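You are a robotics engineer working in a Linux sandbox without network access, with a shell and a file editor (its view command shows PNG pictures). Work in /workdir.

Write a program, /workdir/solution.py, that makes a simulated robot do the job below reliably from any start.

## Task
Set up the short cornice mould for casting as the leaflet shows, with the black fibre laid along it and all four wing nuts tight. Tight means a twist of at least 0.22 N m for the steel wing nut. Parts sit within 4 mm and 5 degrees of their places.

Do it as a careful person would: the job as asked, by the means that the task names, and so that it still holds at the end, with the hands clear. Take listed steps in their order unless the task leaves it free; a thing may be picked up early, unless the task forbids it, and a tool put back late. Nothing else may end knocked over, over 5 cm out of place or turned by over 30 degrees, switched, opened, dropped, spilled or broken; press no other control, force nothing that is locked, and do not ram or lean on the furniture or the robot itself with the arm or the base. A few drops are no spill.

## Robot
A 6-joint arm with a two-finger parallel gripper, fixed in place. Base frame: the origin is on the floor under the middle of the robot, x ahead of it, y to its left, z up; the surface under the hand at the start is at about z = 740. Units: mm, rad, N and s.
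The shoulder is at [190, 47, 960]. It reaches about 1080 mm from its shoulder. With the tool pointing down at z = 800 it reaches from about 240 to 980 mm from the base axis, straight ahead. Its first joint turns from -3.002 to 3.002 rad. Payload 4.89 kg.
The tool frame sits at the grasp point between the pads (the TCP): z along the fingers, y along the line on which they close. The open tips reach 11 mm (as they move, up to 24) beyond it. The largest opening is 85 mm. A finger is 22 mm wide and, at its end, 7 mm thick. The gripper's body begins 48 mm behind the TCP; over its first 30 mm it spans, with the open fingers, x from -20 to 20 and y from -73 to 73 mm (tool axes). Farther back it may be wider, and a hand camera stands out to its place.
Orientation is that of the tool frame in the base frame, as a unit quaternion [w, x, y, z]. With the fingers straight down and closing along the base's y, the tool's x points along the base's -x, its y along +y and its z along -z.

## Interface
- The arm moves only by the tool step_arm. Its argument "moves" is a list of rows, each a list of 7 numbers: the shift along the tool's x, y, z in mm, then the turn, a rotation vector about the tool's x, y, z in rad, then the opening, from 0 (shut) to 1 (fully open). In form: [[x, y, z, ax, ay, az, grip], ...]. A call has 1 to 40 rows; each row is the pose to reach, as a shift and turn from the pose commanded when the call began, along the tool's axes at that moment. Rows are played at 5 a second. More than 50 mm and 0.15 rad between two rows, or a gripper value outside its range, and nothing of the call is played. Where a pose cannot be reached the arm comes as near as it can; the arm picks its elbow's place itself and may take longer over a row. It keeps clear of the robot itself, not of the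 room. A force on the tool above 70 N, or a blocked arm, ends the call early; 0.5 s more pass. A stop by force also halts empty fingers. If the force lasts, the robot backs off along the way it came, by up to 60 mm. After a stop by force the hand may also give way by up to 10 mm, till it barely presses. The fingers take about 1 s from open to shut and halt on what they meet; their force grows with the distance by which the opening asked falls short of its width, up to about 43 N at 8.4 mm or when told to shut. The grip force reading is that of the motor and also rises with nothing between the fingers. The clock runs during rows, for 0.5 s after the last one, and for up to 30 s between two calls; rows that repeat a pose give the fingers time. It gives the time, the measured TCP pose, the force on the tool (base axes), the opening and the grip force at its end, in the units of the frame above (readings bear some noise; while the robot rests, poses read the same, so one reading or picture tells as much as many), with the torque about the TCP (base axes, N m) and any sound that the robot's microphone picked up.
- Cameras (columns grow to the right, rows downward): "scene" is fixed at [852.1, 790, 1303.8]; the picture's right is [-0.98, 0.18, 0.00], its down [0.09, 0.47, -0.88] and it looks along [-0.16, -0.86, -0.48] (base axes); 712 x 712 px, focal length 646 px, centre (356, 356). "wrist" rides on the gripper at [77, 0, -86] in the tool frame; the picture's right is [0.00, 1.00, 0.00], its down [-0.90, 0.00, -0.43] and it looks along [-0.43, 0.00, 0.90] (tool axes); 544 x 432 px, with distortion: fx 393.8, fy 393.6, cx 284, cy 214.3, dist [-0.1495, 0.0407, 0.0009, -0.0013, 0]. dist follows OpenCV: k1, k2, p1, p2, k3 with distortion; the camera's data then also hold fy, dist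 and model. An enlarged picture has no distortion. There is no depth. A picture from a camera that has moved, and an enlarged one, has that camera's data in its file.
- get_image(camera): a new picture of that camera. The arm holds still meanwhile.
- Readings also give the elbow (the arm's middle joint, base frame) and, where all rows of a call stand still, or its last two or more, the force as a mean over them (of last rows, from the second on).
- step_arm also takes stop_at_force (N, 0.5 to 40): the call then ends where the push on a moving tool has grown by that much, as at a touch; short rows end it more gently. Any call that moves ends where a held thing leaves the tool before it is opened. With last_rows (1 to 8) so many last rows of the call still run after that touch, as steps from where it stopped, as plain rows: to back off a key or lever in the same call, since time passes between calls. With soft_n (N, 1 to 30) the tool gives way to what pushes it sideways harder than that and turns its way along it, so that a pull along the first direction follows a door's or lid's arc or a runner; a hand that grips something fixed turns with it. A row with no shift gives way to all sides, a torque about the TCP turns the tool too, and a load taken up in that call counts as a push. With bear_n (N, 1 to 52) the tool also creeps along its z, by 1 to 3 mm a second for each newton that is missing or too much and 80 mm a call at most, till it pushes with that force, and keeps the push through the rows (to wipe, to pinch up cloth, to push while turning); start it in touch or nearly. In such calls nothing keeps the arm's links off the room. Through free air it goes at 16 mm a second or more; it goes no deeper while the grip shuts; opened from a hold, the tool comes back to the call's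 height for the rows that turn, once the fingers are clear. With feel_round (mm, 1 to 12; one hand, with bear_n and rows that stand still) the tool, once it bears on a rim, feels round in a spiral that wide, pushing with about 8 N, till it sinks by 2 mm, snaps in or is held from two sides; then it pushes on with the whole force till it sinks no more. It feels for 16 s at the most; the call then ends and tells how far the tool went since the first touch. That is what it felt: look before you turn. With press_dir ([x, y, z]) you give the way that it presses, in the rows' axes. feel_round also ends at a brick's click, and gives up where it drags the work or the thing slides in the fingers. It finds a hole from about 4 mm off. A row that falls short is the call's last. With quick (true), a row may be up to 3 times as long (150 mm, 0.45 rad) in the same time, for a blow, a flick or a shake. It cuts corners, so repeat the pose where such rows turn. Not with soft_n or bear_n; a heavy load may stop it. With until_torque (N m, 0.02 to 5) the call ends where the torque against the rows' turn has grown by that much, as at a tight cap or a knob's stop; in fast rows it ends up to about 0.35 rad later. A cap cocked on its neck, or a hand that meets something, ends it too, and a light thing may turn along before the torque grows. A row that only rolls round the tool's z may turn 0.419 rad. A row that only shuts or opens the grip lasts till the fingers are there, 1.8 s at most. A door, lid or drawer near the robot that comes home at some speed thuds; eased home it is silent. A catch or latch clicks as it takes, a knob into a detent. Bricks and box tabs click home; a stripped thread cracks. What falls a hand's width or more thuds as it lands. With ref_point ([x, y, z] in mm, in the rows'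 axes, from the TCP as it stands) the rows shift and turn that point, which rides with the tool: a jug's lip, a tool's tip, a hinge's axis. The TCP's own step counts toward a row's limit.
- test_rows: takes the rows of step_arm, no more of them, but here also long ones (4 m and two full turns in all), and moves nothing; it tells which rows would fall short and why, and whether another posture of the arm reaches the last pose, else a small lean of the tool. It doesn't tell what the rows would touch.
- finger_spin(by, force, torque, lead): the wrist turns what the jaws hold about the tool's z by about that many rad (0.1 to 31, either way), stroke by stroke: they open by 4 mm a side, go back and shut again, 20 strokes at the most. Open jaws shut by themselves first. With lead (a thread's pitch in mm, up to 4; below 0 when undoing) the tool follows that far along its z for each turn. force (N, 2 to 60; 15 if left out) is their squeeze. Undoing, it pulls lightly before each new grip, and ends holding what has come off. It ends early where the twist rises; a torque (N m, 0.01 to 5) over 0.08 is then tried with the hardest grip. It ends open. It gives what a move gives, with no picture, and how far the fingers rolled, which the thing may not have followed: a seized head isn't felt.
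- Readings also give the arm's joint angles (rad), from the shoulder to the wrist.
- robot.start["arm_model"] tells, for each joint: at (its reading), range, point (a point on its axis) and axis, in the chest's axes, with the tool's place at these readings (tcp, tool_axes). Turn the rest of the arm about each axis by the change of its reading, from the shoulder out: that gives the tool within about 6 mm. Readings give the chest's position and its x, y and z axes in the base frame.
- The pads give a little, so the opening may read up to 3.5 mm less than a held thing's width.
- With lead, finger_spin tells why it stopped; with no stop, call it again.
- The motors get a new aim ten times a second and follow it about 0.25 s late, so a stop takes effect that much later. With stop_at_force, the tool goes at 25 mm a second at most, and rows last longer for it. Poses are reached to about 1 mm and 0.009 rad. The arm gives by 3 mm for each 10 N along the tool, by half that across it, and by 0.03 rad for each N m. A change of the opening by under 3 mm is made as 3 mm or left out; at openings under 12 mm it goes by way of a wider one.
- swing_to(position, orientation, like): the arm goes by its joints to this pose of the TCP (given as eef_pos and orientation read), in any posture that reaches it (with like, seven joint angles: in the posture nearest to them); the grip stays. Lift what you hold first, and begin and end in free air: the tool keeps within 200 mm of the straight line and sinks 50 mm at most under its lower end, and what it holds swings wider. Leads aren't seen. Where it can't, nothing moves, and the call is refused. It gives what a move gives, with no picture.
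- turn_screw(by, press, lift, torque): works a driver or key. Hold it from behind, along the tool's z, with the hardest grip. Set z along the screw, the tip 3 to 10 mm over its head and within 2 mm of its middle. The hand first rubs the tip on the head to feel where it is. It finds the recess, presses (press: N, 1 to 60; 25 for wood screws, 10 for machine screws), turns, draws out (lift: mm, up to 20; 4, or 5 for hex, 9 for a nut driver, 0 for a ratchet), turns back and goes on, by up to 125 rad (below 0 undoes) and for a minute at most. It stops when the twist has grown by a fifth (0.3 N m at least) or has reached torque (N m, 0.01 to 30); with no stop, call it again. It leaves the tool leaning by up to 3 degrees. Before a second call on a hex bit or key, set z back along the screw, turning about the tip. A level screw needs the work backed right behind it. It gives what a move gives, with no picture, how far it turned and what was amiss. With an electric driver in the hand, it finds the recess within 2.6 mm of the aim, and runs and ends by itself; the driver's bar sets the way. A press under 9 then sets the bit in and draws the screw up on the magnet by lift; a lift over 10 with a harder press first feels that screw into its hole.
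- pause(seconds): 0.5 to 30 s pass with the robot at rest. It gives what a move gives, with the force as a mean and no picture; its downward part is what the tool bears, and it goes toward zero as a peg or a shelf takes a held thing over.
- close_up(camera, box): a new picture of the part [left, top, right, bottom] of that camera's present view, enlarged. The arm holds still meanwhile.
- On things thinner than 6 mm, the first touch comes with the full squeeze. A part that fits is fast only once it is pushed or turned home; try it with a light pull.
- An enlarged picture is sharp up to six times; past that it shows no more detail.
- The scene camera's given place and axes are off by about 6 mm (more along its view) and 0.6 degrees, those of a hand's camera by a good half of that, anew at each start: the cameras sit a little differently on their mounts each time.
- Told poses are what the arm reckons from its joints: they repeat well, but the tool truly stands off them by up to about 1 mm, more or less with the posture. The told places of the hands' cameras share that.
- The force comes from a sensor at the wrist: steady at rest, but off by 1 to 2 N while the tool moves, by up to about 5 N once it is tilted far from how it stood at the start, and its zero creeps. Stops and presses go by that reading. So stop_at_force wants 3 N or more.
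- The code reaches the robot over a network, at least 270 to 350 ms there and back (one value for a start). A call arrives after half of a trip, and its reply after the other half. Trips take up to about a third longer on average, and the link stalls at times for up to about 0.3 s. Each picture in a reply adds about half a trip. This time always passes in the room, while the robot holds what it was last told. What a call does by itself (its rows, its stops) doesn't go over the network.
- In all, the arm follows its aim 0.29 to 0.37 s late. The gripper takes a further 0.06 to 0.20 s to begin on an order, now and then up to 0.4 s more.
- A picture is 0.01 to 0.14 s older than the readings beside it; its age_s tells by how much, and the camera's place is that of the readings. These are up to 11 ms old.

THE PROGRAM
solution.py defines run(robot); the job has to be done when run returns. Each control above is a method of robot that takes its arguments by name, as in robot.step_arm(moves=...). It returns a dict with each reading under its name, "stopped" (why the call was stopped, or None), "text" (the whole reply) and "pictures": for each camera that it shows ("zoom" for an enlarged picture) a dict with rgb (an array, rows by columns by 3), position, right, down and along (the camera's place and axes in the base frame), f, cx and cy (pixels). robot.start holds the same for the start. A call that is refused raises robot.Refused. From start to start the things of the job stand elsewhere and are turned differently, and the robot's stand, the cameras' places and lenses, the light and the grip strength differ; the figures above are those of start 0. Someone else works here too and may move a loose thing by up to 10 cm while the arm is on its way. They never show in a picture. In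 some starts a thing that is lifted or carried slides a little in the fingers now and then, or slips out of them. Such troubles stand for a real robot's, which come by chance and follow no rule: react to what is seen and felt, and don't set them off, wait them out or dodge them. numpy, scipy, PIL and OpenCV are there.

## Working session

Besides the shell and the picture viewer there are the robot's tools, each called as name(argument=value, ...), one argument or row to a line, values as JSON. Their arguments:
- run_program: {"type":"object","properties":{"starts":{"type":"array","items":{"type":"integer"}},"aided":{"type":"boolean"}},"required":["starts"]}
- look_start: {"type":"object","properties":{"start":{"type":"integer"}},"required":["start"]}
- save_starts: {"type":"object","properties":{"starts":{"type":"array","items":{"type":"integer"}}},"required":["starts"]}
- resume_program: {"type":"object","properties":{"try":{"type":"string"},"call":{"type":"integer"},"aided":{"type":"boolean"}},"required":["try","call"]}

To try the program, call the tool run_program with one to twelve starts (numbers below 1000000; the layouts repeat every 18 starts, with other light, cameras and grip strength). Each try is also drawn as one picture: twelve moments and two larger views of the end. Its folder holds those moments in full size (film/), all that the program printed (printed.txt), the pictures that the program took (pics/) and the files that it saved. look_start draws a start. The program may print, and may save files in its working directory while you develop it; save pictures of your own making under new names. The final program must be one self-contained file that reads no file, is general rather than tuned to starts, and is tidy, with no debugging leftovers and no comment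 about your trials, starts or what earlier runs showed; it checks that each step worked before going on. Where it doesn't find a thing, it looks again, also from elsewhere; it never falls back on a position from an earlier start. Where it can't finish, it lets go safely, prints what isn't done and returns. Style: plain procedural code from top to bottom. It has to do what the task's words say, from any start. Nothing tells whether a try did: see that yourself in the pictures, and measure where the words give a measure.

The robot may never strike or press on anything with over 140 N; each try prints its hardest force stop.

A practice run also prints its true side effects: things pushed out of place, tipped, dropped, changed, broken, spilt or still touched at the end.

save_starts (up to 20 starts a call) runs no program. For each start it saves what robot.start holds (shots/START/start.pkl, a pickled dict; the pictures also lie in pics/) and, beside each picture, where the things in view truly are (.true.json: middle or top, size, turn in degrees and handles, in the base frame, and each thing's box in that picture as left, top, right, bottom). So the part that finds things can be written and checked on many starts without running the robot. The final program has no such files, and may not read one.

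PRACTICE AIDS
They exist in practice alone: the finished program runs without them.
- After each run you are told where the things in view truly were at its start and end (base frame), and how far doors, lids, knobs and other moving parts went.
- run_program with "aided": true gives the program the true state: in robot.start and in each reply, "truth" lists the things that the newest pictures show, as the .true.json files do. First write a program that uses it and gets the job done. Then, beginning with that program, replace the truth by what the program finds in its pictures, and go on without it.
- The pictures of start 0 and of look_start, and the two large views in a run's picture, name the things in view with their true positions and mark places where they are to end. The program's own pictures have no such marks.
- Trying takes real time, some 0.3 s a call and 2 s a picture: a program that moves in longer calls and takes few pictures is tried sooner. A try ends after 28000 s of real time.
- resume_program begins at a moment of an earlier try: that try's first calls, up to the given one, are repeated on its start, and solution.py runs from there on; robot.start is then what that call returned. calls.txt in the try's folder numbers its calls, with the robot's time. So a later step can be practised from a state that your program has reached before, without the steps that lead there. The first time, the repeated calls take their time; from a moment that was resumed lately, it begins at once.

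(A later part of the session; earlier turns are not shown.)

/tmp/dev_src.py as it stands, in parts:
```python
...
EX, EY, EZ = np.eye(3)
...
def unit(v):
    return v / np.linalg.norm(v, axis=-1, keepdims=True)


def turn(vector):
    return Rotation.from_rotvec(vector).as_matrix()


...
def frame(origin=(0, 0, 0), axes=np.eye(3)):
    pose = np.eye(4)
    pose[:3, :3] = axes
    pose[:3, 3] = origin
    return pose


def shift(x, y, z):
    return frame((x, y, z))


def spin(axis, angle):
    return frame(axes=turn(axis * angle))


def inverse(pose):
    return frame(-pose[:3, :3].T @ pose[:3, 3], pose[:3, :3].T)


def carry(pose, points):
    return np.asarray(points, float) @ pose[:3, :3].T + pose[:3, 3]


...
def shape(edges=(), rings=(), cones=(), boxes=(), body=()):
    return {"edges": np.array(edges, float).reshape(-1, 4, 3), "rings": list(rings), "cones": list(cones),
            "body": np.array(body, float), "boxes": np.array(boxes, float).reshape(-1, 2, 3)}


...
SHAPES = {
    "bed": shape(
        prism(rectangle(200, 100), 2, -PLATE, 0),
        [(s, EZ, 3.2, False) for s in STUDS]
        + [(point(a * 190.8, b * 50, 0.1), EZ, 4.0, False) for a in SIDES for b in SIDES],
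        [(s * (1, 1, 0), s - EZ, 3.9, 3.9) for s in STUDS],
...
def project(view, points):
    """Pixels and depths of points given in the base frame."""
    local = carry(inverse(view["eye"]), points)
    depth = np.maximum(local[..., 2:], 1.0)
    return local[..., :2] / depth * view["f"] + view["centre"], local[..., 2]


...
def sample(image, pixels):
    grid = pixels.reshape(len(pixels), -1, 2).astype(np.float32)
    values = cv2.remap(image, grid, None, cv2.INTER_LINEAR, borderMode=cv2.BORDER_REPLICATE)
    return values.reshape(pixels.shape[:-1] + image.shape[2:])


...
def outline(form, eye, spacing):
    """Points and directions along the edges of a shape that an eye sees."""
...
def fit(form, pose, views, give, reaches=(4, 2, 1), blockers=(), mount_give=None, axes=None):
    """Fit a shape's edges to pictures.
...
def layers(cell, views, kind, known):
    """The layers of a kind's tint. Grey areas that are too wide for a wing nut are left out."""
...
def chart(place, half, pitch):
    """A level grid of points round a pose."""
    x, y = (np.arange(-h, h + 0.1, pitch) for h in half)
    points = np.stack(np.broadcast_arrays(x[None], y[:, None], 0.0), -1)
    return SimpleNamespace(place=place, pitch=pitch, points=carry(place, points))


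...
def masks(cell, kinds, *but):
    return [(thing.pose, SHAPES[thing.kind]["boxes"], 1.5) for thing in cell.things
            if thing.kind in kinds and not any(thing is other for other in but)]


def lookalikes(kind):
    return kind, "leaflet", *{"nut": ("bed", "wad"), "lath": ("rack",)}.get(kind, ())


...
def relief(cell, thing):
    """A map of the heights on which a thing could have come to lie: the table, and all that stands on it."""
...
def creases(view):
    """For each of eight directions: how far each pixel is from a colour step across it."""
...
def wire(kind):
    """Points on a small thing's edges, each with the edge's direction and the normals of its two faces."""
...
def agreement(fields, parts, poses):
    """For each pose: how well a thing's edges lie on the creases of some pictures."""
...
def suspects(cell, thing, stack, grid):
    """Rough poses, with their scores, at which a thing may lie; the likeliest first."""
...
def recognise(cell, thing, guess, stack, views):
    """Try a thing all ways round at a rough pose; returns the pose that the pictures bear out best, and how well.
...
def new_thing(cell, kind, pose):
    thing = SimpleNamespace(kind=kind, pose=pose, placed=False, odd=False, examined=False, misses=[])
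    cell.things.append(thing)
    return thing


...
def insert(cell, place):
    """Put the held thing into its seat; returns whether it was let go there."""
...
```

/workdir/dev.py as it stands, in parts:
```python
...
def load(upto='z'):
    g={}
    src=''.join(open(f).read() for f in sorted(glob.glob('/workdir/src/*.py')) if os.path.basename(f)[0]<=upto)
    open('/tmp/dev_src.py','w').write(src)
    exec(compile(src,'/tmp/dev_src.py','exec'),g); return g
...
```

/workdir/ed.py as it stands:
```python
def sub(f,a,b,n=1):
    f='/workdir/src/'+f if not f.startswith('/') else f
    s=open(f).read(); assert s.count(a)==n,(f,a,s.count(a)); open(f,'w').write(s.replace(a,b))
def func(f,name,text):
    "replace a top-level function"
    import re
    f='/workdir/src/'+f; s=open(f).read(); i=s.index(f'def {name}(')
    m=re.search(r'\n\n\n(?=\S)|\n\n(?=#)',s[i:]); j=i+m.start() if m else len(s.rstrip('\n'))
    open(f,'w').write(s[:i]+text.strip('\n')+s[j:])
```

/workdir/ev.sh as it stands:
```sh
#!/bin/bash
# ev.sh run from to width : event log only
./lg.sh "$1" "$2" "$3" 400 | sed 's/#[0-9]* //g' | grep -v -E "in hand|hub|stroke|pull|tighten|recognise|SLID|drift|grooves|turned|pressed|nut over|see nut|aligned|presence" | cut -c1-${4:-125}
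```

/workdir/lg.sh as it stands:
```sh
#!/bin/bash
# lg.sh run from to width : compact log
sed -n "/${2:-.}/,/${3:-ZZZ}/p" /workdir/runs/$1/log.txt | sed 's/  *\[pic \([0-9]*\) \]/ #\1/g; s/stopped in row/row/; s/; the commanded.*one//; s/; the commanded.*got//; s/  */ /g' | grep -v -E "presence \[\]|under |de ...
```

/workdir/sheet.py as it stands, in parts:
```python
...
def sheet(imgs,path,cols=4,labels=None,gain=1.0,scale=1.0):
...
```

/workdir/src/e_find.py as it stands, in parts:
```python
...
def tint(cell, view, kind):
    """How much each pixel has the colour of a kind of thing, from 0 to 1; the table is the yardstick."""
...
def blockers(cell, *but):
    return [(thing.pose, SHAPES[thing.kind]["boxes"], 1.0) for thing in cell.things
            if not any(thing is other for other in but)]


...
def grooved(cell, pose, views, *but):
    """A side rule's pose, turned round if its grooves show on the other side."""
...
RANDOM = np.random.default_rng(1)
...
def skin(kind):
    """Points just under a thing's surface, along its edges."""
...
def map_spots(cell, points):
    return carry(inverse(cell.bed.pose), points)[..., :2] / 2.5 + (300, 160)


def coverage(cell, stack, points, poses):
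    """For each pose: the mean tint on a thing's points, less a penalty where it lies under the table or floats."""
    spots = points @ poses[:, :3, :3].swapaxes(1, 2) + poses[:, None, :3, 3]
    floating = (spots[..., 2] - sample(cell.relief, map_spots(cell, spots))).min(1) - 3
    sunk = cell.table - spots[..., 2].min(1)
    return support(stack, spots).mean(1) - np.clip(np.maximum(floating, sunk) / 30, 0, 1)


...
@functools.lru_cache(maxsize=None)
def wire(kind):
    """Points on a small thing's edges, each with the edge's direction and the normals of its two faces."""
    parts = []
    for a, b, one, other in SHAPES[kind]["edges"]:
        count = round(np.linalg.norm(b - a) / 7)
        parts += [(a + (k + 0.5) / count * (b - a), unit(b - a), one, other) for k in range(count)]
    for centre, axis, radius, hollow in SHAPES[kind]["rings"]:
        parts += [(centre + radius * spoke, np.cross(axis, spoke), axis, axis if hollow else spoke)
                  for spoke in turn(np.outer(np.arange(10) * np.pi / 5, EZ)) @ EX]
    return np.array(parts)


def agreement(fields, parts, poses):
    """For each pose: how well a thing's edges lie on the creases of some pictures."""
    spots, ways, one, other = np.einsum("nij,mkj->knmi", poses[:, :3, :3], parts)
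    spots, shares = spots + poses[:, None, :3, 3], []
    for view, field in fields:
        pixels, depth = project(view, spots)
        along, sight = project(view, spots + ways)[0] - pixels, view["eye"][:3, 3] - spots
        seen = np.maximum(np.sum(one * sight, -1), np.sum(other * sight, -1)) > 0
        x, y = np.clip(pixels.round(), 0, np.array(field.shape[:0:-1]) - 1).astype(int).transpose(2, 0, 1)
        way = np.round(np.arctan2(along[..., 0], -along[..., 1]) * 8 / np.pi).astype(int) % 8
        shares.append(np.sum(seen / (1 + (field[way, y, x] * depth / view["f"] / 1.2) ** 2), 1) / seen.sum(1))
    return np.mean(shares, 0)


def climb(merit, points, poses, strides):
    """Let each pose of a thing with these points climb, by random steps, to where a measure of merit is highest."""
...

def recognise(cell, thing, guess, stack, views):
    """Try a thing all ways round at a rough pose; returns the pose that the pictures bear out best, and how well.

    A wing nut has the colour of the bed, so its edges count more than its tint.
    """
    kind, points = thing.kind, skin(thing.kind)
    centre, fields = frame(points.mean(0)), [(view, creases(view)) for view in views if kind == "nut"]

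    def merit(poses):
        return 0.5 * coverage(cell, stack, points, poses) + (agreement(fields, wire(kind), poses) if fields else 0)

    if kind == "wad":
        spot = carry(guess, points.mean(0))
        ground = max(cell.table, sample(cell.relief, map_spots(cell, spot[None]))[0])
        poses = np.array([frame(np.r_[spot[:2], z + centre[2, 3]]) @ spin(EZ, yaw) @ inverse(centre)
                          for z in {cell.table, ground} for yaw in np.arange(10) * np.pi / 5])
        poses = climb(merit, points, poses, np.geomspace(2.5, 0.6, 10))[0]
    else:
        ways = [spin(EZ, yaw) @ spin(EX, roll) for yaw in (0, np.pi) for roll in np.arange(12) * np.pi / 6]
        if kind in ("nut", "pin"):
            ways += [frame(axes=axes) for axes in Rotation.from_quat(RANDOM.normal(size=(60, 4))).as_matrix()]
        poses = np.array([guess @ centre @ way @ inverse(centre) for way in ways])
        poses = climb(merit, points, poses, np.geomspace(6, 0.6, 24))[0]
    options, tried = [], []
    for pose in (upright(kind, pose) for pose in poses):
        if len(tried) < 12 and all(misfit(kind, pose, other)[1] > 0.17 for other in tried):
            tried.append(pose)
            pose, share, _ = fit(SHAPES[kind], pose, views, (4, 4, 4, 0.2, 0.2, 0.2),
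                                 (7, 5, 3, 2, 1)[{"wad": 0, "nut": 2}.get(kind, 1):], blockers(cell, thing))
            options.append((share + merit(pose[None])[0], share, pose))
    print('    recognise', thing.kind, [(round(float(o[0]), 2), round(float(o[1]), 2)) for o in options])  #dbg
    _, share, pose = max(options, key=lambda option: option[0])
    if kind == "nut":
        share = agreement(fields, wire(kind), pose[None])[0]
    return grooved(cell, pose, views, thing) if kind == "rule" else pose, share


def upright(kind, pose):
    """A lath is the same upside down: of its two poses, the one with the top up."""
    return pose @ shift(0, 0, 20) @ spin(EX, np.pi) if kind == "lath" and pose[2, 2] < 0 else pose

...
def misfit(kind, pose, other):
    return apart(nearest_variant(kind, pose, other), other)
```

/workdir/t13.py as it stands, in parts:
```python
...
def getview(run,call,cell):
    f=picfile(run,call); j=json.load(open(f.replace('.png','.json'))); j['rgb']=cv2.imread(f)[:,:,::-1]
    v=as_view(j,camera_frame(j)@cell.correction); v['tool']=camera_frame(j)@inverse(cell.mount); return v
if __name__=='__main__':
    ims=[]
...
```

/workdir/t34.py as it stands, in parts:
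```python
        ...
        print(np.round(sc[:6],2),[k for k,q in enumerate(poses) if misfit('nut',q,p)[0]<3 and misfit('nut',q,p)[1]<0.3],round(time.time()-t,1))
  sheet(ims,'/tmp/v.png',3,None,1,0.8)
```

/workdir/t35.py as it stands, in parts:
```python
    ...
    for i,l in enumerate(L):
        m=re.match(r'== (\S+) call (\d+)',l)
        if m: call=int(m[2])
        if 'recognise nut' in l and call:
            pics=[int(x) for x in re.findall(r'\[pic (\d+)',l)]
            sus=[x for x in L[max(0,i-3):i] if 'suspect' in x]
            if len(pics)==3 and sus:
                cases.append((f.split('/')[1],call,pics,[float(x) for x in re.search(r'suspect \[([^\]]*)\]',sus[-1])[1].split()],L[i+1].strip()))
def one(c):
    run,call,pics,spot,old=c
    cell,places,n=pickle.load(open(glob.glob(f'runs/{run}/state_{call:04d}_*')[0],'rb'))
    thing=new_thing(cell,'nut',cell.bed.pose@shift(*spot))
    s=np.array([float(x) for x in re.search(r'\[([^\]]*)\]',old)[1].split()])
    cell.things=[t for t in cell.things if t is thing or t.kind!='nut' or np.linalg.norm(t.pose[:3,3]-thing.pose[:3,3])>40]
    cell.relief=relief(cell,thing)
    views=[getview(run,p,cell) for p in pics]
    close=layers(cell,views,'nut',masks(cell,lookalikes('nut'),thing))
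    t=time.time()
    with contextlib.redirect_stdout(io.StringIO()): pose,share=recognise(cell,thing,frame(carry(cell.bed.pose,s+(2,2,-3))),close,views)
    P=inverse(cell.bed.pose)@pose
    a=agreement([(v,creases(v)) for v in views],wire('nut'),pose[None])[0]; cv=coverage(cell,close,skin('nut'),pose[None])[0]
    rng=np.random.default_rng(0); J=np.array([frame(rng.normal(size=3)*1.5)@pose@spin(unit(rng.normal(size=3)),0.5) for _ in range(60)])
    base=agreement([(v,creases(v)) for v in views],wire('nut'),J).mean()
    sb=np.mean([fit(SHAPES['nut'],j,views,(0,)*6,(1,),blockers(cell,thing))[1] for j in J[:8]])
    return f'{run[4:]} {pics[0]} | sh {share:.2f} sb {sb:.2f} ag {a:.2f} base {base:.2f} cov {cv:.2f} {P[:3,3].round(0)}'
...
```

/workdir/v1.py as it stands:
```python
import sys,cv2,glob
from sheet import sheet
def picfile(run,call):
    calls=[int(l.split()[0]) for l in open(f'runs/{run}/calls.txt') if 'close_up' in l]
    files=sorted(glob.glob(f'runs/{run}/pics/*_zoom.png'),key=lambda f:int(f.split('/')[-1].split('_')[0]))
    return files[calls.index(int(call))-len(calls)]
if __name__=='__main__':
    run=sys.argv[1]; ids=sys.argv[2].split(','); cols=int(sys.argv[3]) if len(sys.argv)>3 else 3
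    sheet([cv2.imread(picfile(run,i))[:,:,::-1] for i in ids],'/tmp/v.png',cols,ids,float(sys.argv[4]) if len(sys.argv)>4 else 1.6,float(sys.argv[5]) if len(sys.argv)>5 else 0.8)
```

```bash
cd /workdir && ./ev.sh 036_start25 "== left_end_stop" ZZZ 130 | head -60
```

```text
== left_end_stop call 604 t=1251 cpu=72
 pick stop cost 1.6 at [-224.1 -134.5 -17.7] open 32 lean 0.0 G [ 0. 0. 53.5] [ 0. 0. -1.]
 refit stop 0.97 [-0.3 0.4 -0.2] [-0. -0.5 -3.2]
 down True [ 0.2 -0.4 -0.6] [0.5 0.7 0.3]
 shut 12.0 34.9 [0.5 0.8 0.4]
 INJECT stop [-157.1 0.6 77.3]
 LOST stop 0.0 [-157.3 0.5 77. ]
 look again stop
 suspect [-170.3 -3.2 -4.3] 0.68
 seen 0.5 [-164.7 3.1 -8.5] up [0.1, 0.17, 0.98] yaw 89
 suspect [-157.6 41.1 59.3] 0.81
 seen 0.55 [-145.4 28.6 66.8] up [0.86, 0.18, -0.49] yaw -73
 suspect [-163.7 8.7 11.9] 0.68
 seen 0.54 [-143.5 7.6 -7.7] up [-0.17, 0.31, 0.94] yaw -91
 pick stop cost 1.6 at [-328.9 -148.7 -17.7] open 32 lean 0.0 G [ 0. 0. 53.5] [ 0. 0. -1.]
 refit stop 0.96 [ 0.1 0.1 -0.1] [-0.1 0.2 -2.1]
 down True [-0. -0.1 -0.6] [1.2 0.6 0. ]
 shut 12.0 34.7 [1.2 0.5 0.1]
 lower 4.0 [-0. -0.5 48.3] [1.3 1.1 0.1] [-0.2 0.1 0. ] True
 felt [-2.2 -0.4 48.1] [1.1 1. 5.6] chest axes: [[1.0, 0.0, 0.0002], [0.0, 1.0, 0.0], [-0.0002, 0.0, 1.0]]
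 lower 4.0 [ 0.3 -0.1 48.1] [1.1 1. 0.1] [-0.2 0.1 0. ] True
 felt [ 0.4 2.7 47.9] [0.9 1.1 5.5] chest axes: [[1.0, 0.0, 0.0001], [0.0, 1.0, 0.0], [-0.0001, 0.0, 1.0]]
 lower 4.0 [-0.4 -0.4 48.3] [0.8 1.7 0.6] [-0.3 0.1 0. ] True
 felt [-1. 2.4 47.9] [1. 1.1 5.5] chest axes: [[1.0, 0.0, 0.0002], [0.0, 1.0, -0.0001], [-0.0002, 0.0001, 1.0]]
 lower 0.3 [0.2 0.7 0.5] [1.5 1. 0.3] [-0.2 0.1 0. ] False
 pick stop cost 1.6 at [520.7 -10. -18. ] open 32 lean 0.0 G [ 0. 0. 53.5] [ 0. 0. -1.]
 refit stop 0.98 [-0.3 0.4 -0.3] [ 0. 0.4 -2.4]
 down True [ 0.1 -0.3 0.5] [1.1 0.8 0.2]
 shut 12.0 34.6 [0.9 0.9 0.5]
 lower 6.0 [-0.3 -0.4 48.3] [1.1 0.9 0.6] [-0.2 0.1 0. ] True
 felt [-0.4 3.1 48. ] [1.1 1.1 5.6] chest axes: [[1.0, 0.0, 0.0001], [0.0, 1.0, 0.0], [-0.0001, 0.0, 1.0]]
 lower 6.0 [ 0.2 -0.4 48.2] [1. 1.2 0.9] [-0.3 0.1 0. ] True
 felt [ 0.2 2.7 47.9] [0.9 1. 5.5] chest axes: [[1.0, -0.0001, 0.0001], [0.0001, 1.0, 0.0], [-0.0001, 0.0, 1.0]]
 lower 6.0 [-0.2 -0.3 48.1] [0.9 1.3 0.5] [-0.2 0.1 0. ] True
 felt [-1. 2.3 47.9] [1. 0.9 5.6] chest axes: [[1.0, 0.0, 0.0002], [0.0, 1.0, 0.0], [-0.0002, 0.0, 1.0]]
 lower 0.3 [0.6 0.2 0.5] [1.9 1. 1.3] [-0.1 0.2 -0. ] False
 pick stop cost 1.6 at [520.4 -10.5 -18. ] open 32 lean 0.0 G [ 0. 0. 53.5] [ 0. 0. -1.]
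 refit stop 0.97 [-1.3 0.7 -0.2] [ 0.1 0.3 -4.8]
 down True [-1. -0.5 -0.7] [0.5 0.5 0.5]
 shut 12.0 34.9 [0.6 0.7 0.6]
 lower 4.0 [-0.2 -0.1 48.3] [0.7 0.9 0.6] [-0.2 0. 0. ] True
 felt [-1.8 3.1 48. ] [0.8 0.9 5.8] chest axes: [[1.0, 0.0, 0.0002], [0.0, 1.0, 0.0], [-0.0002, 0.0, 1.0]]
 lower 4.0 [-0.3 -0.7 48.1] [1. 1. 0.8] [-0.2 0.1 0. ] True
 felt [-0.1 2.8 48. ] [0.9 0.9 5.7] chest axes: [[1.0, 0.0, 0.0002], [0.0, 1.0, -0.0001], [-0.0002, 0.0001, 1.0]]
 lower 4.0 [ 0.4 -0.2 48.2] [0.9 1. 0.8] [-0.2 0.1 0. ] True
 felt [-2. -0.4 47.8] [0.9 0.8 5.8] chest axes: [[1.0, 0.0, 0.0002], [0.0, 1.0, 0.0], [-0.0002, 0.0, 1.0]]
 lower 0.3 [ 0.4 -0.6 0.3] [1. 0.8 0.1] [-0.1 0.1 0. ] False
 pick stop cost 1.6 at [519.6 -10.6 -18. ] open 32 lean 0.0 G [ 0. 0. 53.5] [ 0. 0. -1.]
 refit stop 0.99 [-1. 0.8 -0.1] [0.1 0.1 2. ]
 down True [0.5 0.1 0.8] [0.8 1.4 0.4]
 shut 12.0 35.1 [0.8 1.2 0.6]
 lower 6.0 [-0. -0.6 48.3] [1.4 1.2 0.7] [-0.2 0.1 0. ] True
 felt [-2.5 -0.4 48.1] [1.2 1.1 5.7] chest axes: [[1.0, 0.0, 0.0002], [0.0, 1.0, 0.0], [-0.0002, 0.0, 1.0]]
 lower 6.0 [ 0.1 0. 48. ] [1.1 1.3 0.7] [-0.2 0. 0. ] True
 felt [-0.8 2.6 48.1] [1.1 1.2 5.6] chest axes: [[1.0, 0.0, 0.0002], [0.0, 1.0, 0.0], [-0.0002, 0.0, 1.0]]
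 lower 6.0 [-0.2 0.4 48.4] [0.9 0.7 1.2] [-0.2 -0. -0. ] True
 felt [ 0.5 3.7 48. ] [1. 1.1 5.6] chest axes: [[1.0, 0.0, 0.0002], [0.0, 1.0, 0.0], [-0.0002, 0.0, 1.0]]
 lower 0.3 [0.4 0.3 0.6] [1.2 1.1 0.4] [-0.2 0.2 0. ] False
 pick stop cost 1.6 at [520.4 -10.3 -18. ] open 32 lean 0.0 G [ 0. 0. 53.5] [ 0. 0. -1.]
 refit stop 0.97 [-0.3 0.5 -0.2] [0.1 0.2 2.7]
```

```bash
cd /workdir && cat > t37.py <<'E'
# offline re-run of recognise on logged cases of bars
from t13 import *
import re,time,io,contextlib
from multiprocessing import Pool
def cases_of(kinds,pat='runs/03[1-6]_*/log.txt'):
    cases=[]
    for f in sorted(glob.glob(pat)):
        L=open(f).read().split('\n'); call=0; kind=None
        for i,l in enumerate(L):
            m=re.match(r'== (\S+) call (\d+)',l)
            if m: call=int(m[2])
            m=re.search(r'look again (\w+)',l)
            if m: kind=m[1]; wide=None; first=True; seenl=[]
            if kind in kinds and 'suspect' in l:
                p=[int(x) for x in re.findall(r'\[pic (\d+)',l)]
                if p: wide=p; first=True
                spot=[float(x) for x in re.search(r'suspect \[([^\]]*)\]',l)[1].split()]
                if i+1<len(L) and 'recognise' in L[i+1] and call and wide and first:
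                    pics=[int(x) for x in re.findall(r'\[pic (\d+)',L[i+1])]
                    s=[x for x in L[i+2:i+4] if 'seen' in x]
                    if len(pics)>=2 and s: cases.append((f.split('/')[1],call,kind,wide,pics,spot,re.sub(' +',' ',s[0].strip())))
                    first=False
    return cases
def setup(c):
    run,call,kind,wide,pics,spot,old=c
    cell,places,n=pickle.load(open(glob.glob(f'runs/{run}/state_{call:04d}_*')[0],'rb'))
    thing=new_thing(cell,kind,cell.bed.pose@shift(*spot))
    cell.things=[t for t in cell.things if t is thing or t.kind!=kind or t.placed]
    cell.relief=relief(cell,thing)
    return cell,thing,[getview(run,p,cell) for p in wide],[getview(run,p,cell) for p in pics]
def one(c):
    run,call,kind,wide,pics,spot,old=c
    cell,thing,W,views=setup(c)
    alike=masks(cell,lookalikes(kind),thing)
    stack=layers(cell,W,kind,alike); close=layers(cell,views,kind,alike)
    t=time.time()
    with contextlib.redirect_stdout(io.StringIO()):
        guess,score=suspects(cell,thing,stack,chart(frame(np.r_[thing.pose[:2,3],cell.table]),(70,70),2.5))[0]
        pose,share=recognise(cell,thing,guess,stack+close,views)
    P=inverse(cell.bed.pose)@pose
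    ag=agreement([(v,creases(v)) for v in views],wire(kind),pose[None])[0]
    return c,pose,share,f'{run[4:].replace("start","")} {kind} {pics[0]} {old[5:9]} | sh {share:.2f} ag {ag:.2f} {P[:3,3].round(0)} up{pose[2,:3].round(1)} {time.time()-t:.0f}s'
if __name__=='__main__':
    C=cases_of(sys.argv[1].split(','))
    lim=float(sys.argv[2]); C=[c for c in C if float(c[6].split()[1])<lim]
    print(len(C))
    with Pool(2) as p: R=p.map(one,C[:int(sys.argv[3])])
    pickle.dump(R,open('/tmp/r37.pkl','wb'))
    for k,r in enumerate(R): print(k,re.sub(' +',' ',r[3]))
E
python3 - <<'E'
import sys; sys.path.insert(0,'/workdir')
from t37 import *
import collections
C=cases_of(['stop','bridge','lath','rule','pin','wad'])
for k in ['stop','bridge','lath','rule','pin','wad']:
    print(k,sorted(round(float(c[6].split()[1]),2) for c in C if c[2]==k))
E
```

```text
stop [0.46, 0.46, 0.47, 0.48, 0.48, 0.5, 0.5, 0.5, 0.5, 0.51, 0.53, 0.54, 0.54, 0.55, 0.55, 0.56, 0.56, 0.56, 0.58, 0.59, 0.71, 0.77, 0.78, 0.85, 0.85, 0.85, 0.86, 0.86, 0.87, 0.88, 0.89, 0.91, 0.93]
bridge [0.56, 0.6, 0.62, 0.63, 0.86, 0.9, 0.93, 0.93, 0.95, 0.95, 0.95, 0.96, 0.96, 0.96, 0.96, 0.96, 0.96, 0.97, 0.97, 0.97, 0.98, 0.98, 0.98, 0.98, 0.98, 0.98, 0.98, 0.98, 0.98, 0.99, 0.99]
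lath [0.75, 0.78, 0.88, 0.9, 0.91, 0.91, 0.92, 0.93, 0.93, 0.94, 0.94, 0.95, 0.96, 0.98, 0.98, 0.99, 0.99]
rule [0.33, 0.35, 0.41, 0.44, 0.46, 0.56, 0.63, 0.84, 0.86, 0.88, 0.91, 0.92, 0.94, 0.95, 0.95, 0.96, 0.97, 1.0, 1.0]
pin [0.56, 0.58, 0.6, 0.67, 0.67, 0.68, 0.69, 0.69, 0.69, 0.72, 0.74, 0.77, 0.77, 0.77, 0.78, 0.8, 0.81, 0.81, 0.82, 0.82, 0.82, 0.82, 0.82, 0.83, 0.84, 0.84, 0.86, 0.86, 0.86, 0.86, 0.86, 0.86, 0.86, 0.87, 0.87, 0.89, 0.89, 0.89, 0.91, 0.91, 0.91, 0.92, 0.92, 0.93, 0.93, 0.94, 0.94, 0.94, 0.95, 0.95, 0.95, 0.96, 0.97]
wad [0.18, 0.36, 0.37, 0.39, 0.4, 0.5, 0.56, 0.6, 0.6, 0.61, 0.61, 0.61, 0.62, 0.62, 0.62, 0.62, 0.64, 0.64, 0.64, 0.68, 0.68, 0.7, 0.73, 0.74, 0.82, 0.85, 0.87, 0.87, 0.87, 0.88, 0.88, 0.9, 0.93]
```

```bash
cd /workdir && cat > t38.py <<'E'
from t37 import *
R=pickle.load(open('/tmp/r37.pkl','rb')); ims=[]
for k in [int(a) for a in sys.argv[1].split(',')]:
    c,pose,share,_=R[k]; cell,thing,W,views=setup(c)
    for v in views[:int(sys.argv[2])]:
        im=np.clip(v['rgb']*1.3,0,255).astype(np.uint8).copy()
        pts,_=outline(SHAPES[c[2]],carry(inverse(pose),v['eye'][:3,3]),2.0)
        for u in project(v,carry(pose,pts))[0]: cv2.circle(im,tuple(int(x) for x in u),1,(0,255,255),-1)
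        cv2.putText(im,str(k),(5,25),0,1,(255,255,255),2)
        ims.append(cv2.resize(im,None,fx=0.55,fy=0.55,interpolation=cv2.INTER_AREA))
sheet(ims,'/tmp/v.png',int(sys.argv[3]))
E
time python3 t37.py stop,bridge,rule 0.75 40
```

```text
32
0 69 bridge 700 0.56 | sh 0.56 ag 0.59 [ -84. -257. 11.] up[ 0.1 -0.2 -1. ] 3s
1 73 rule 136 0.44 | sh 0.95 ag 0.67 [ -90. -134. -18.] up[ 0. -0. 1.] 3s
2 79 bridge 723 0.62 | sh 0.65 ag 0.48 [-244. 216. -19.] up[-0. -0. 1.] 2s
3 79 bridge 749 0.6 | sh 0.58 ag 0.41 [-235. 179. 70.] up[ 1. 0.2 -0.1] 3s
4 79 bridge 775 0.63 | sh 0.65 ag 0.50 [-244. 222. -17.] up[-0. -0. 1.] 3s
5 81 rule 197 0.46 | sh 0.41 ag 0.13 [188. -36. 61.] up[ 0.2 -0.8 -0.6] 3s
6 21 rule 127 0.33 | sh 0.29 ag 0.15 [275. 72. 29.] up[ 0.2 1. -0.1] 3s
7 22 stop 602 0.54 | sh 0.55 ag 0.45 [-205. -19. -3.] up[ 0. -1. -0.1] 2s
8 22 stop 628 0.53 | sh 0.89 ag 0.74 [-205. -52. -1.] up[-0.2 1. 0. ] 3s
9 22 stop 654 0.46 | sh 0.56 ag 0.48 [-205. 17. 2.] up[-0.1 -1. -0.2] 3s
10 22 stop 685 0.58 | sh 0.48 ag 0.44 [-204. -19. 1.] up[-0. 1. -0.1] 2s
11 22 stop 711 0.46 | sh 0.94 ag 0.82 [-206. -52. -1.] up[ 0.2 -1. -0. ] 3s
12 22 stop 737 0.56 | sh 0.64 ag 0.42 [-253. 12. 4.] up[-0.1 1. -0.2] 3s
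13 22 stop 749 0.47 | sh 0.49 ag 0.36 [-210. -17. 13.] up[ 0. 0.9 -0.5] 2s
14 22 stop 775 0.48 | sh 0.73 ag 0.68 [-254. -49. -1.] up[ 0.2 1. -0. ] 3s
15 22 stop 801 0.56 | sh 0.60 ag 0.49 [-254. 14. -0.] up[-0.1 1. -0.1] 3s
16 22 stop 813 0.5 | sh 0.49 ag 0.42 [-250. -18. -7.] up[-0.1 0.9 0.4] 2s
17 22 stop 839 0.59 | sh 0.92 ag 0.71 [-206. -52. -1.] up[ 0.2 -1. 0. ] 3s
18 22 stop 865 0.48 | sh 0.54 ag 0.44 [-253. 11. -6.] up[-0.1 1. 0. ] 2s
19 22 stop 877 0.51 | sh 0.52 ag 0.45 [-252. -17. -9.] up[0.1 0.9 0.5] 2s
20 22 stop 903 0.5 | sh 0.91 ag 0.76 [-205. -52. -0.] up[ 0.2 -1. -0. ] 3s
21 22 stop 929 0.5 | sh 0.59 ag 0.45 [-253. 12. -6.] up[-0.1 1. 0.1] 3s
22 23 rule 146 0.63 | sh 0.60 ag 0.43 [24. 95. 36.] up[-0.1 -0.9 -0.3] 3s
23 23 rule 172 0.56 | sh 0.87 ag 0.59 [22. 90. 29.] up[-0.2 -1. 0.2] 5s
24 23 stop 917 0.56 | sh 0.93 ag 0.86 [-201. 146. -12.] up[-0. 1. -0.] 2s
25 23 stop 943 0.55 | sh 0.53 ag 0.37 [-217. 149. 51.] up[-0.4 0.2 -0.9] 3s
26 23 stop 969 0.71 | sh 0.93 ag 0.87 [-201. 146. -12.] up[ 0. -1. -0.] 3s
27 25 stop 628 0.5 | sh 0.97 ag 0.71 [-156. -1. -0.] up[ 0. -0. 1.] 2s
28 25 stop 654 0.55 | sh 0.94 ag 0.67 [-156. -1. -0.] up[-0. -0. 1.] 3s
29 25 stop 680 0.54 | sh 0.54 ag 0.44 [-144. 1. 81.] up[-0. -0.2 -1. ] 2s
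30 26 rule 175 0.41 | sh 0.41 ag 0.17 [216. 85. -5.] up[ 0.1 -0.5 0.9] 3s
31 29 rule 188 0.35 | sh 0.40 ag 0.19 [ 440. -341. 34.] up[ 0.1 0.8 -0.6] 3s
real	0m52.131s
user	1m31.341s
sys	0m2.135s
```

```bash
cd /workdir && python3 t38.py 0,2,7,12,22,25 2 4
```

```text
(no output)
```

View /tmp/v.png

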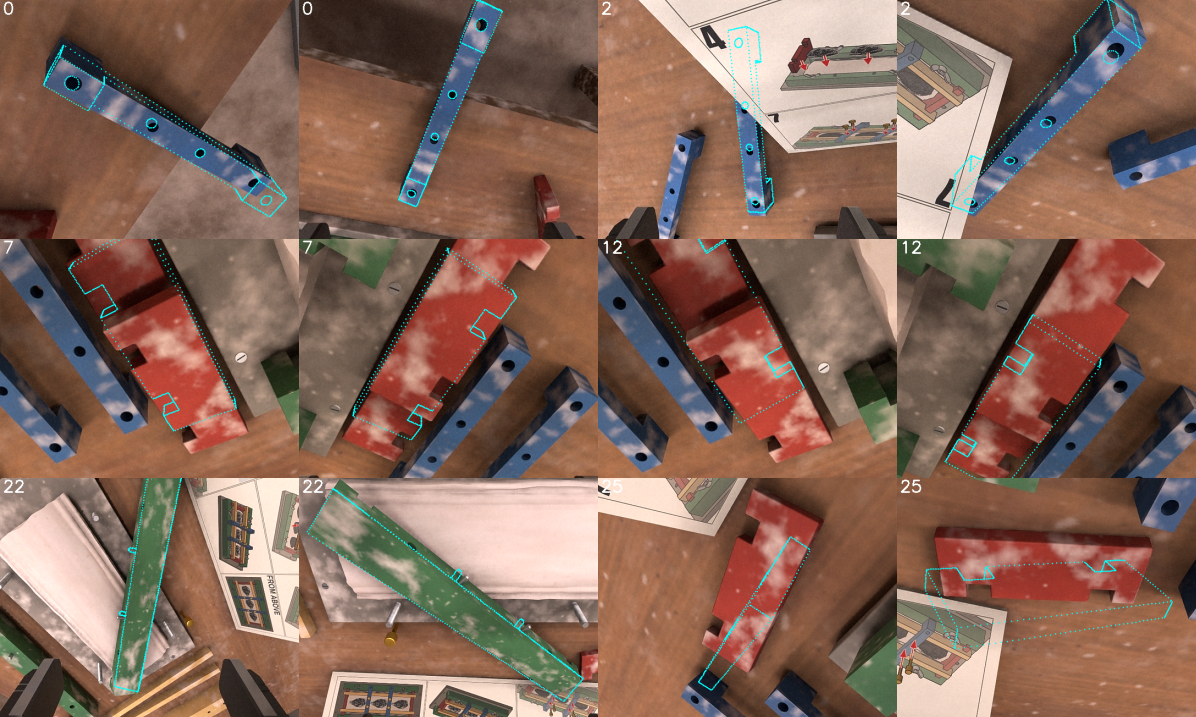

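```bash
cd /workdir && cp -r src src_036 && python3 - <<'E'
from ed import *
sub('e_find.py','''    """Points on a small thing's edges, each with the edge's direction and the normals of its two faces."""''','''    """Points on a thing's edges, each with the edge's direction and the normals of its two faces."""''')
sub('e_find.py','''        count = round(np.linalg.norm(b - a) / 7)
''','''        count = round(min(np.linalg.norm(b - a) / 7, np.linalg.norm(b - a) ** 0.5 / 2.2))
''')
sub('e_find.py','''def agreement(fields, parts, poses):
    """For each pose: how well a thing's edges lie on the creases of some pictures."""''','''def agreement(fields, parts, poses, slack=1.2):
    """For each pose: how well a thing's edges lie on the creases of some pictures, give or take some slack."""''')
sub('e_find.py','''view["f"] / 1.2) ** 2)''','''view["f"] / slack) ** 2)''')
func('e_find.py','recognise','''
def recognise(cell, thing, guess, stack, views):
    """Try a thing all ways round at a rough pose; returns the pose that the pictures bear out best, and how well.

    A thing with straight edges is told by these more than by its tint.
    """
    kind, points = thing.kind, skin(thing.kind)
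    centre, size = frame(points.mean(0)), np.ptp(points, axis=0).max()
    fields = [(view, creases(view)) for view in views if kind not in ("wad", "pin")]

    def merit(poses, slack=1.2):
        edges = agreement(fields, wire(kind), poses, slack) if fields else 0
        return edges + 0.5 * coverage(cell, stack, points[::1 + (size > 100)], poses)

    if kind == "wad":
        spot = carry(guess, points.mean(0))
        ground = max(cell.table, sample(cell.relief, map_spots(cell, spot[None]))[0])
        poses = np.array([frame(np.r_[spot[:2], z + centre[2, 3]]) @ spin(EZ, yaw) @ inverse(centre)
                          for z in {cell.table, ground} for yaw in np.arange(10) * np.pi / 5])
        poses = climb(merit, points, poses, np.geomspace(2.5, 0.6, 10))[0]
    else:
        ways = [spin(EZ, yaw) @ spin(EX, roll) for yaw in (0, np.pi) for roll in np.arange(12) * np.pi / 6]
        if size > 100:
            ways = [shift(x, 0, 0) @ way for x in (0, -size / 5, size / 5) for way in ways]
        ways += [frame(axes=axes) for axes in Rotation.from_quat(RANDOM.normal(size=(60, 4))).as_matrix()]
        poses = np.array([guess @ centre @ way @ inverse(centre) for way in ways])
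        if size > 100:
            poses = climb(functools.partial(merit, slack=4), points, poses, np.geomspace(size / 8, 3, 18))[0][:40]
        poses = climb(merit, points, poses, np.geomspace(6, 0.6, 24))[0]
    options, tried = [], []
    for pose in (upright(kind, pose) for pose in poses):
        if len(tried) < 12 and all(np.any(np.array(misfit(kind, pose, other)) > (12, 0.17)) for other in tried):
            tried.append(pose)
            pose, share, _ = fit(SHAPES[kind], pose, views, (4, 4, 4, 0.2, 0.2, 0.2),
                                 (7, 5, 3, 2, 1)[{"wad": 0, "nut": 2}.get(kind, 1):], blockers(cell, thing))
            options.append((share + merit(pose[None])[0], share, pose))
    print('    recognise', thing.kind, [(round(float(o[0]), 2), round(float(o[1]), 2)) for o in options])  #dbg
    _, share, pose = max(options, key=lambda option: option[0])
    if kind == "nut":
        share = agreement(fields, wire(kind), pose[None])[0]
    return grooved(cell, pose, views, thing) if kind == "rule" else pose, share
''')
E
time python3 t37.py stop,bridge,rule 0.75 40
```

```text
32
0 69 bridge 700 0.56 | sh 0.55 ag 0.57 [ -84. -257. 11.] up[ 0.1 -0.2 -1. ] 33s
1 73 rule 136 0.44 | sh 0.98 ag 0.57 [ -90. -134. 24.] up[-0. -0. -1.] 36s
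2 79 bridge 723 0.62 | sh 0.97 ag 0.72 [-244. 214. -18.] up[0. 0. 1.] 31s
3 79 bridge 749 0.6 | sh 0.60 ag 0.55 [-222. 195. 64.] up[ 0.8 0.4 -0.4] 33s
4 79 bridge 775 0.63 | sh 0.97 ag 0.71 [-244. 214. -17.] up[0. 0. 1.] 33s
5 81 rule 197 0.46 | sh 0.54 ag 0.42 [197. -14. 141.] up[0.9 0.3 0.4] 36s
6 21 rule 127 0.33 | sh 0.43 ag 0.35 [355. -30. 141.] up[-0.8 -0.4 0.5] 35s
7 22 stop 602 0.54 | sh 0.94 ag 0.81 [-206. -52. -1.] up[-0.2 1. 0. ] 18s
8 22 stop 628 0.53 | sh 0.90 ag 0.72 [-205. -52. -1.] up[-0.2 1. 0. ] 20s
9 22 stop 654 0.46 | sh 0.91 ag 0.73 [-206. -52. -2.] up[-0.2 1. 0. ] 19s
10 22 stop 685 0.58 | sh 0.94 ag 0.81 [-205. -52. -1.] up[-0.2 1. 0. ] 18s
11 22 stop 711 0.46 | sh 0.94 ag 0.81 [-206. -52. -1.] up[-0.2 1. -0. ] 19s
12 22 stop 737 0.56 | sh 0.93 ag 0.84 [-206. -52. -1.] up[-0.2 1. 0. ] 19s
13 22 stop 749 0.47 | sh 0.94 ag 0.82 [-206. -52. -1.] up[-0.2 1. -0. ] 17s
14 22 stop 775 0.48 | sh 0.91 ag 0.82 [-205. -52. -1.] up[-0.2 1. -0. ] 20s
15 22 stop 801 0.56 | sh 0.67 ag 0.56 [-205. 29. 50.] up[ 0.4 0.1 -0.9] 19s
16 22 stop 813 0.5 | sh 0.89 ag 0.80 [-205. -52. 1.] up[ 0.2 -1. -0. ] 17s
17 22 stop 839 0.59 | sh 0.91 ag 0.67 [-206. -52. -1.] up[-0.2 1. 0. ] 19s
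18 22 stop 865 0.48 | sh 0.95 ag 0.83 [-205. -52. -1.] up[-0.2 1. -0. ] 20s
19 22 stop 877 0.51 | sh 0.91 ag 0.81 [-205. -52. 0.] up[-0.2 1. -0. ] 18s
20 22 stop 903 0.5 | sh 0.91 ag 0.79 [-205. -52. -0.] up[-0.2 1. -0. ] 18s
21 22 stop 929 0.5 | sh 0.93 ag 0.80 [-205. -52. -1.] up[-0.2 1. 0. ] 19s
22 23 rule 146 0.63 | sh 0.90 ag 0.58 [22. 90. 29.] up[-0.2 -1. 0.2] 32s
23 23 rule 172 0.56 | sh 0.87 ag 0.57 [22. 90. 29.] up[-0.2 -1. 0.2] 35s
24 23 stop 917 0.56 | sh 0.93 ag 0.82 [-201. 146. -12.] up[-0. 1. -0.] 18s
25 23 stop 943 0.55 | sh 0.90 ag 0.82 [-200. 146. -12.] up[-0. 1. -0.] 19s
26 23 stop 969 0.71 | sh 0.93 ag 0.83 [-201. 146. -12.] up[-0. 1. -0.] 19s
27 25 stop 628 0.5 | sh 0.96 ag 0.78 [-156. -1. -0.] up[-0. 0. 1.] 17s
28 25 stop 654 0.55 | sh 0.95 ag 0.72 [-156. -1. -0.] up[-0. -0. 1.] 18s
29 25 stop 680 0.54 | sh 0.92 ag 0.78 [-156. -0. -0.] up[-0. 0. 1.] 19s
30 26 rule 175 0.41 | sh 0.41 ag 0.35 [459. -43. 128.] up[ 0.6 0.7 -0.4] 32s
31 29 rule 188 0.35 | sh 0.56 ag 0.37 [ 468. -314. 68.] up[-0.4 -0.8 0.5] 31s
real	6m56.317s
user	11m58.607s
sys	0m27.802s
```

```bash
cd /workdir && python3 - <<'E'
from ed import *
func('e_find.py','wire','''
def wire(kind):
    """Points on a thing's edges, the edges' directions there, and the normals of the two faces."""
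    parts = []
    for a, b, one, other in SHAPES[kind]["edges"]:
        count = round(min(np.linalg.norm(b - a) / 7, np.linalg.norm(b - a) ** 0.5 / 2.2))
        parts += [(a + (k + 0.5) / count * (b - a), unit(b - a), one, other) for k in range(count)]
    for centre, axis, radius, hollow in SHAPES[kind]["rings"]:
        parts += [(centre + radius * spoke, np.cross(axis, spoke), axis, axis if hollow else spoke)
                  for spoke in turn(np.outer(np.arange(10) * np.pi / 5, EZ)) @ EX]
    return np.float32(parts).transpose(1, 2, 0)
''')
func('e_find.py','agreement','''
def agreement(fields, parts, poses, slack=1.2):
    """For each pose: how well a thing's edges lie on the creases of some pictures, give or take some slack."""
    (spots, ways, *normals), shares = parts, []
    for view, field in fields:
        relative = np.float32(inverse(view["eye"]) @ poses)[:, :3]
        axes, origin = relative[..., :3], relative[..., 3:]
        eye = -np.sum(axes * origin, 1)
        seen = np.maximum(*(eye @ normal - np.sum(normal * spots, 0) for normal in normals)) > 0
        (x, y, z), (u, v, w) = (axes @ spots + origin).swapaxes(0, 1), (axes @ ways).swapaxes(0, 1)
        scale = np.float32(view["f"]) / np.maximum(z, 1)
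        way = np.round(np.arctan2(u * z - x * w, y * w - v * z) * (8 / np.pi)).astype(np.int32) & 7
        column, row = (np.clip(a * scale + float(middle + 0.5), 0, size - 1).astype(np.int32)
                       for a, middle, size in zip((x, y), view["centre"], field.shape[:0:-1]))
        shares.append(np.sum(seen / (1 + (field[way, row, column] / (scale * slack)) ** 2), 1) / seen.sum(1))
    return np.mean(shares, 0)
''')
sub('e_find.py','''        poses = np.array([guess @ centre @ way @ inverse(centre) for way in ways])
        if size > 100:
            poses = climb(functools.partial(merit, slack=4), points, poses, np.geomspace(size / 8, 3, 18))[0][:40]
        poses = climb(merit, points, poses, np.geomspace(6, 0.6, 24))[0]
''','''        poses = np.array([guess @ centre @ way @ inverse(centre) for way in ways])
        if size > 100:
            poses = climb(functools.partial(merit, slack=4), points, poses, np.geomspace(size / 8, 3, 16))[0][:30]
        poses = climb(merit, points, poses, np.geomspace(6, 0.6, 24))[0]
        if size > 100:
            flips = [poses[0] @ centre @ spin(axis, np.pi) @ inverse(centre) for axis in np.eye(3)]
            poses = climb(merit, points, np.array([*flips, *poses[:9]]), np.geomspace(5, 0.6, 20))[0]
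''')
E
cat > /tmp/p.py <<'E'
import sys; sys.path.insert(0,'/workdir')
from t37 import *
import cProfile,pstats
C=[c for c in cases_of(['rule','stop']) if float(c[6].split()[1])<0.75]
p=cProfile.Profile(); p.enable(); print(one(C[0])[3]); print(one(C[5])[3]); p.disable(); pstats.Stats(p).sort_stats('tottime').print_stats(7)
E
python3 /tmp/p.py | cut -c1-150 | grep -v '^$'
```

```text
73 rule 136 0.44 | sh 0.98 ag 0.57 [ -90. -134.   24.] up[-0. -0. -1.] 6s
22 stop 654 0.46 | sh 0.64 ag 0.56 [-206.   16.   50.] up[ 0.2  0.1 -1. ] 5s
         833168 function calls (833126 primitive calls) in 10.567 seconds
   Ordered by: internal time
   List reduced from 387 to 7 due to restriction <7>
   ncalls  tottime  percall  cumtime  percall filename:lineno(function)
      131    2.359    0.018    2.847    0.022 /tmp/dev_src.py:895(agreement)
    28589    1.916    0.000    1.916    0.000 {method 'reduce' of 'numpy.ufunc' objects}
     2261    1.384    0.001    2.323    0.001 /tmp/dev_src.py:191(project)
     8829    1.050    0.000    1.053    0.000 /tmp/dev_src.py:45(carry)
     2455    0.736    0.000    0.736    0.000 {remap}
     1824    0.483    0.000    1.717    0.001 /tmp/dev_src.py:208(in_picture)
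      203    0.265    0.001    5.068    0.025 /tmp/dev_src.py:617(support)
```

```bash
cd /workdir && cat > /tmp/p.py <<'E'
import sys; sys.path.insert(0,'/workdir')
from t37 import *
C=[c for c in cases_of(['rule','stop']) if float(c[6].split()[1])<0.75]
c=C[0]; cell,thing,W,views=setup(c); kind='rule'
alike=masks(cell,lookalikes(kind),thing)
stack=layers(cell,W,kind,alike); close=layers(cell,views,kind,alike)
guess,score=suspects(cell,thing,stack,chart(frame(np.r_[thing.pose[:2,3],cell.table]),(70,70),2.5))[0]
pose,share=recognise(cell,thing,guess,stack+close,views)
F=[(v,creases(v)) for v in views]; ce=frame(skin(kind).mean(0))
for ax in (None,EX,EY,EZ):
    p=pose if ax is None else pose@shift(0,0,21)@spin(ax,np.pi)@shift(0,0,-21)
    p,s,_=fit(SHAPES[kind],p,views,(4,4,4,.2,.2,.2),(5,3,2,1),blockers(cell,thing))
    print(ax,round(s,2),agreement(F,wire(kind),p[None]),coverage(cell,stack+close,skin(kind),p[None]),(inverse(cell.bed.pose)@p)[:3,3],p[2,:3])
E
python3 /tmp/p.py | cut -c1-250
```

```text
    recognise rule [(1.93, 0.95), (1.93, 0.98), (1.81, 0.88), (1.77, 0.9)]
    grooves [0.0, 0.0]
None 0.98 [0.57] [0.72] [ -90.02 -134.2    24.1 ] [-0. -0. -1.]
[1. 0. 0.] 0.89 [0.57] [0.71] [ -90.17 -134.08  -18.03] [-0.  0.  1.]
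[0. 1. 0.] 0.95 [0.64] [0.72] [ -90.14 -134.06  -18.03] [ 0. -0.  1.]
[0. 0. 1.] 0.9 [0.51] [0.71] [ -90.01 -134.17   24.11] [ 0.  0. -1.]
```

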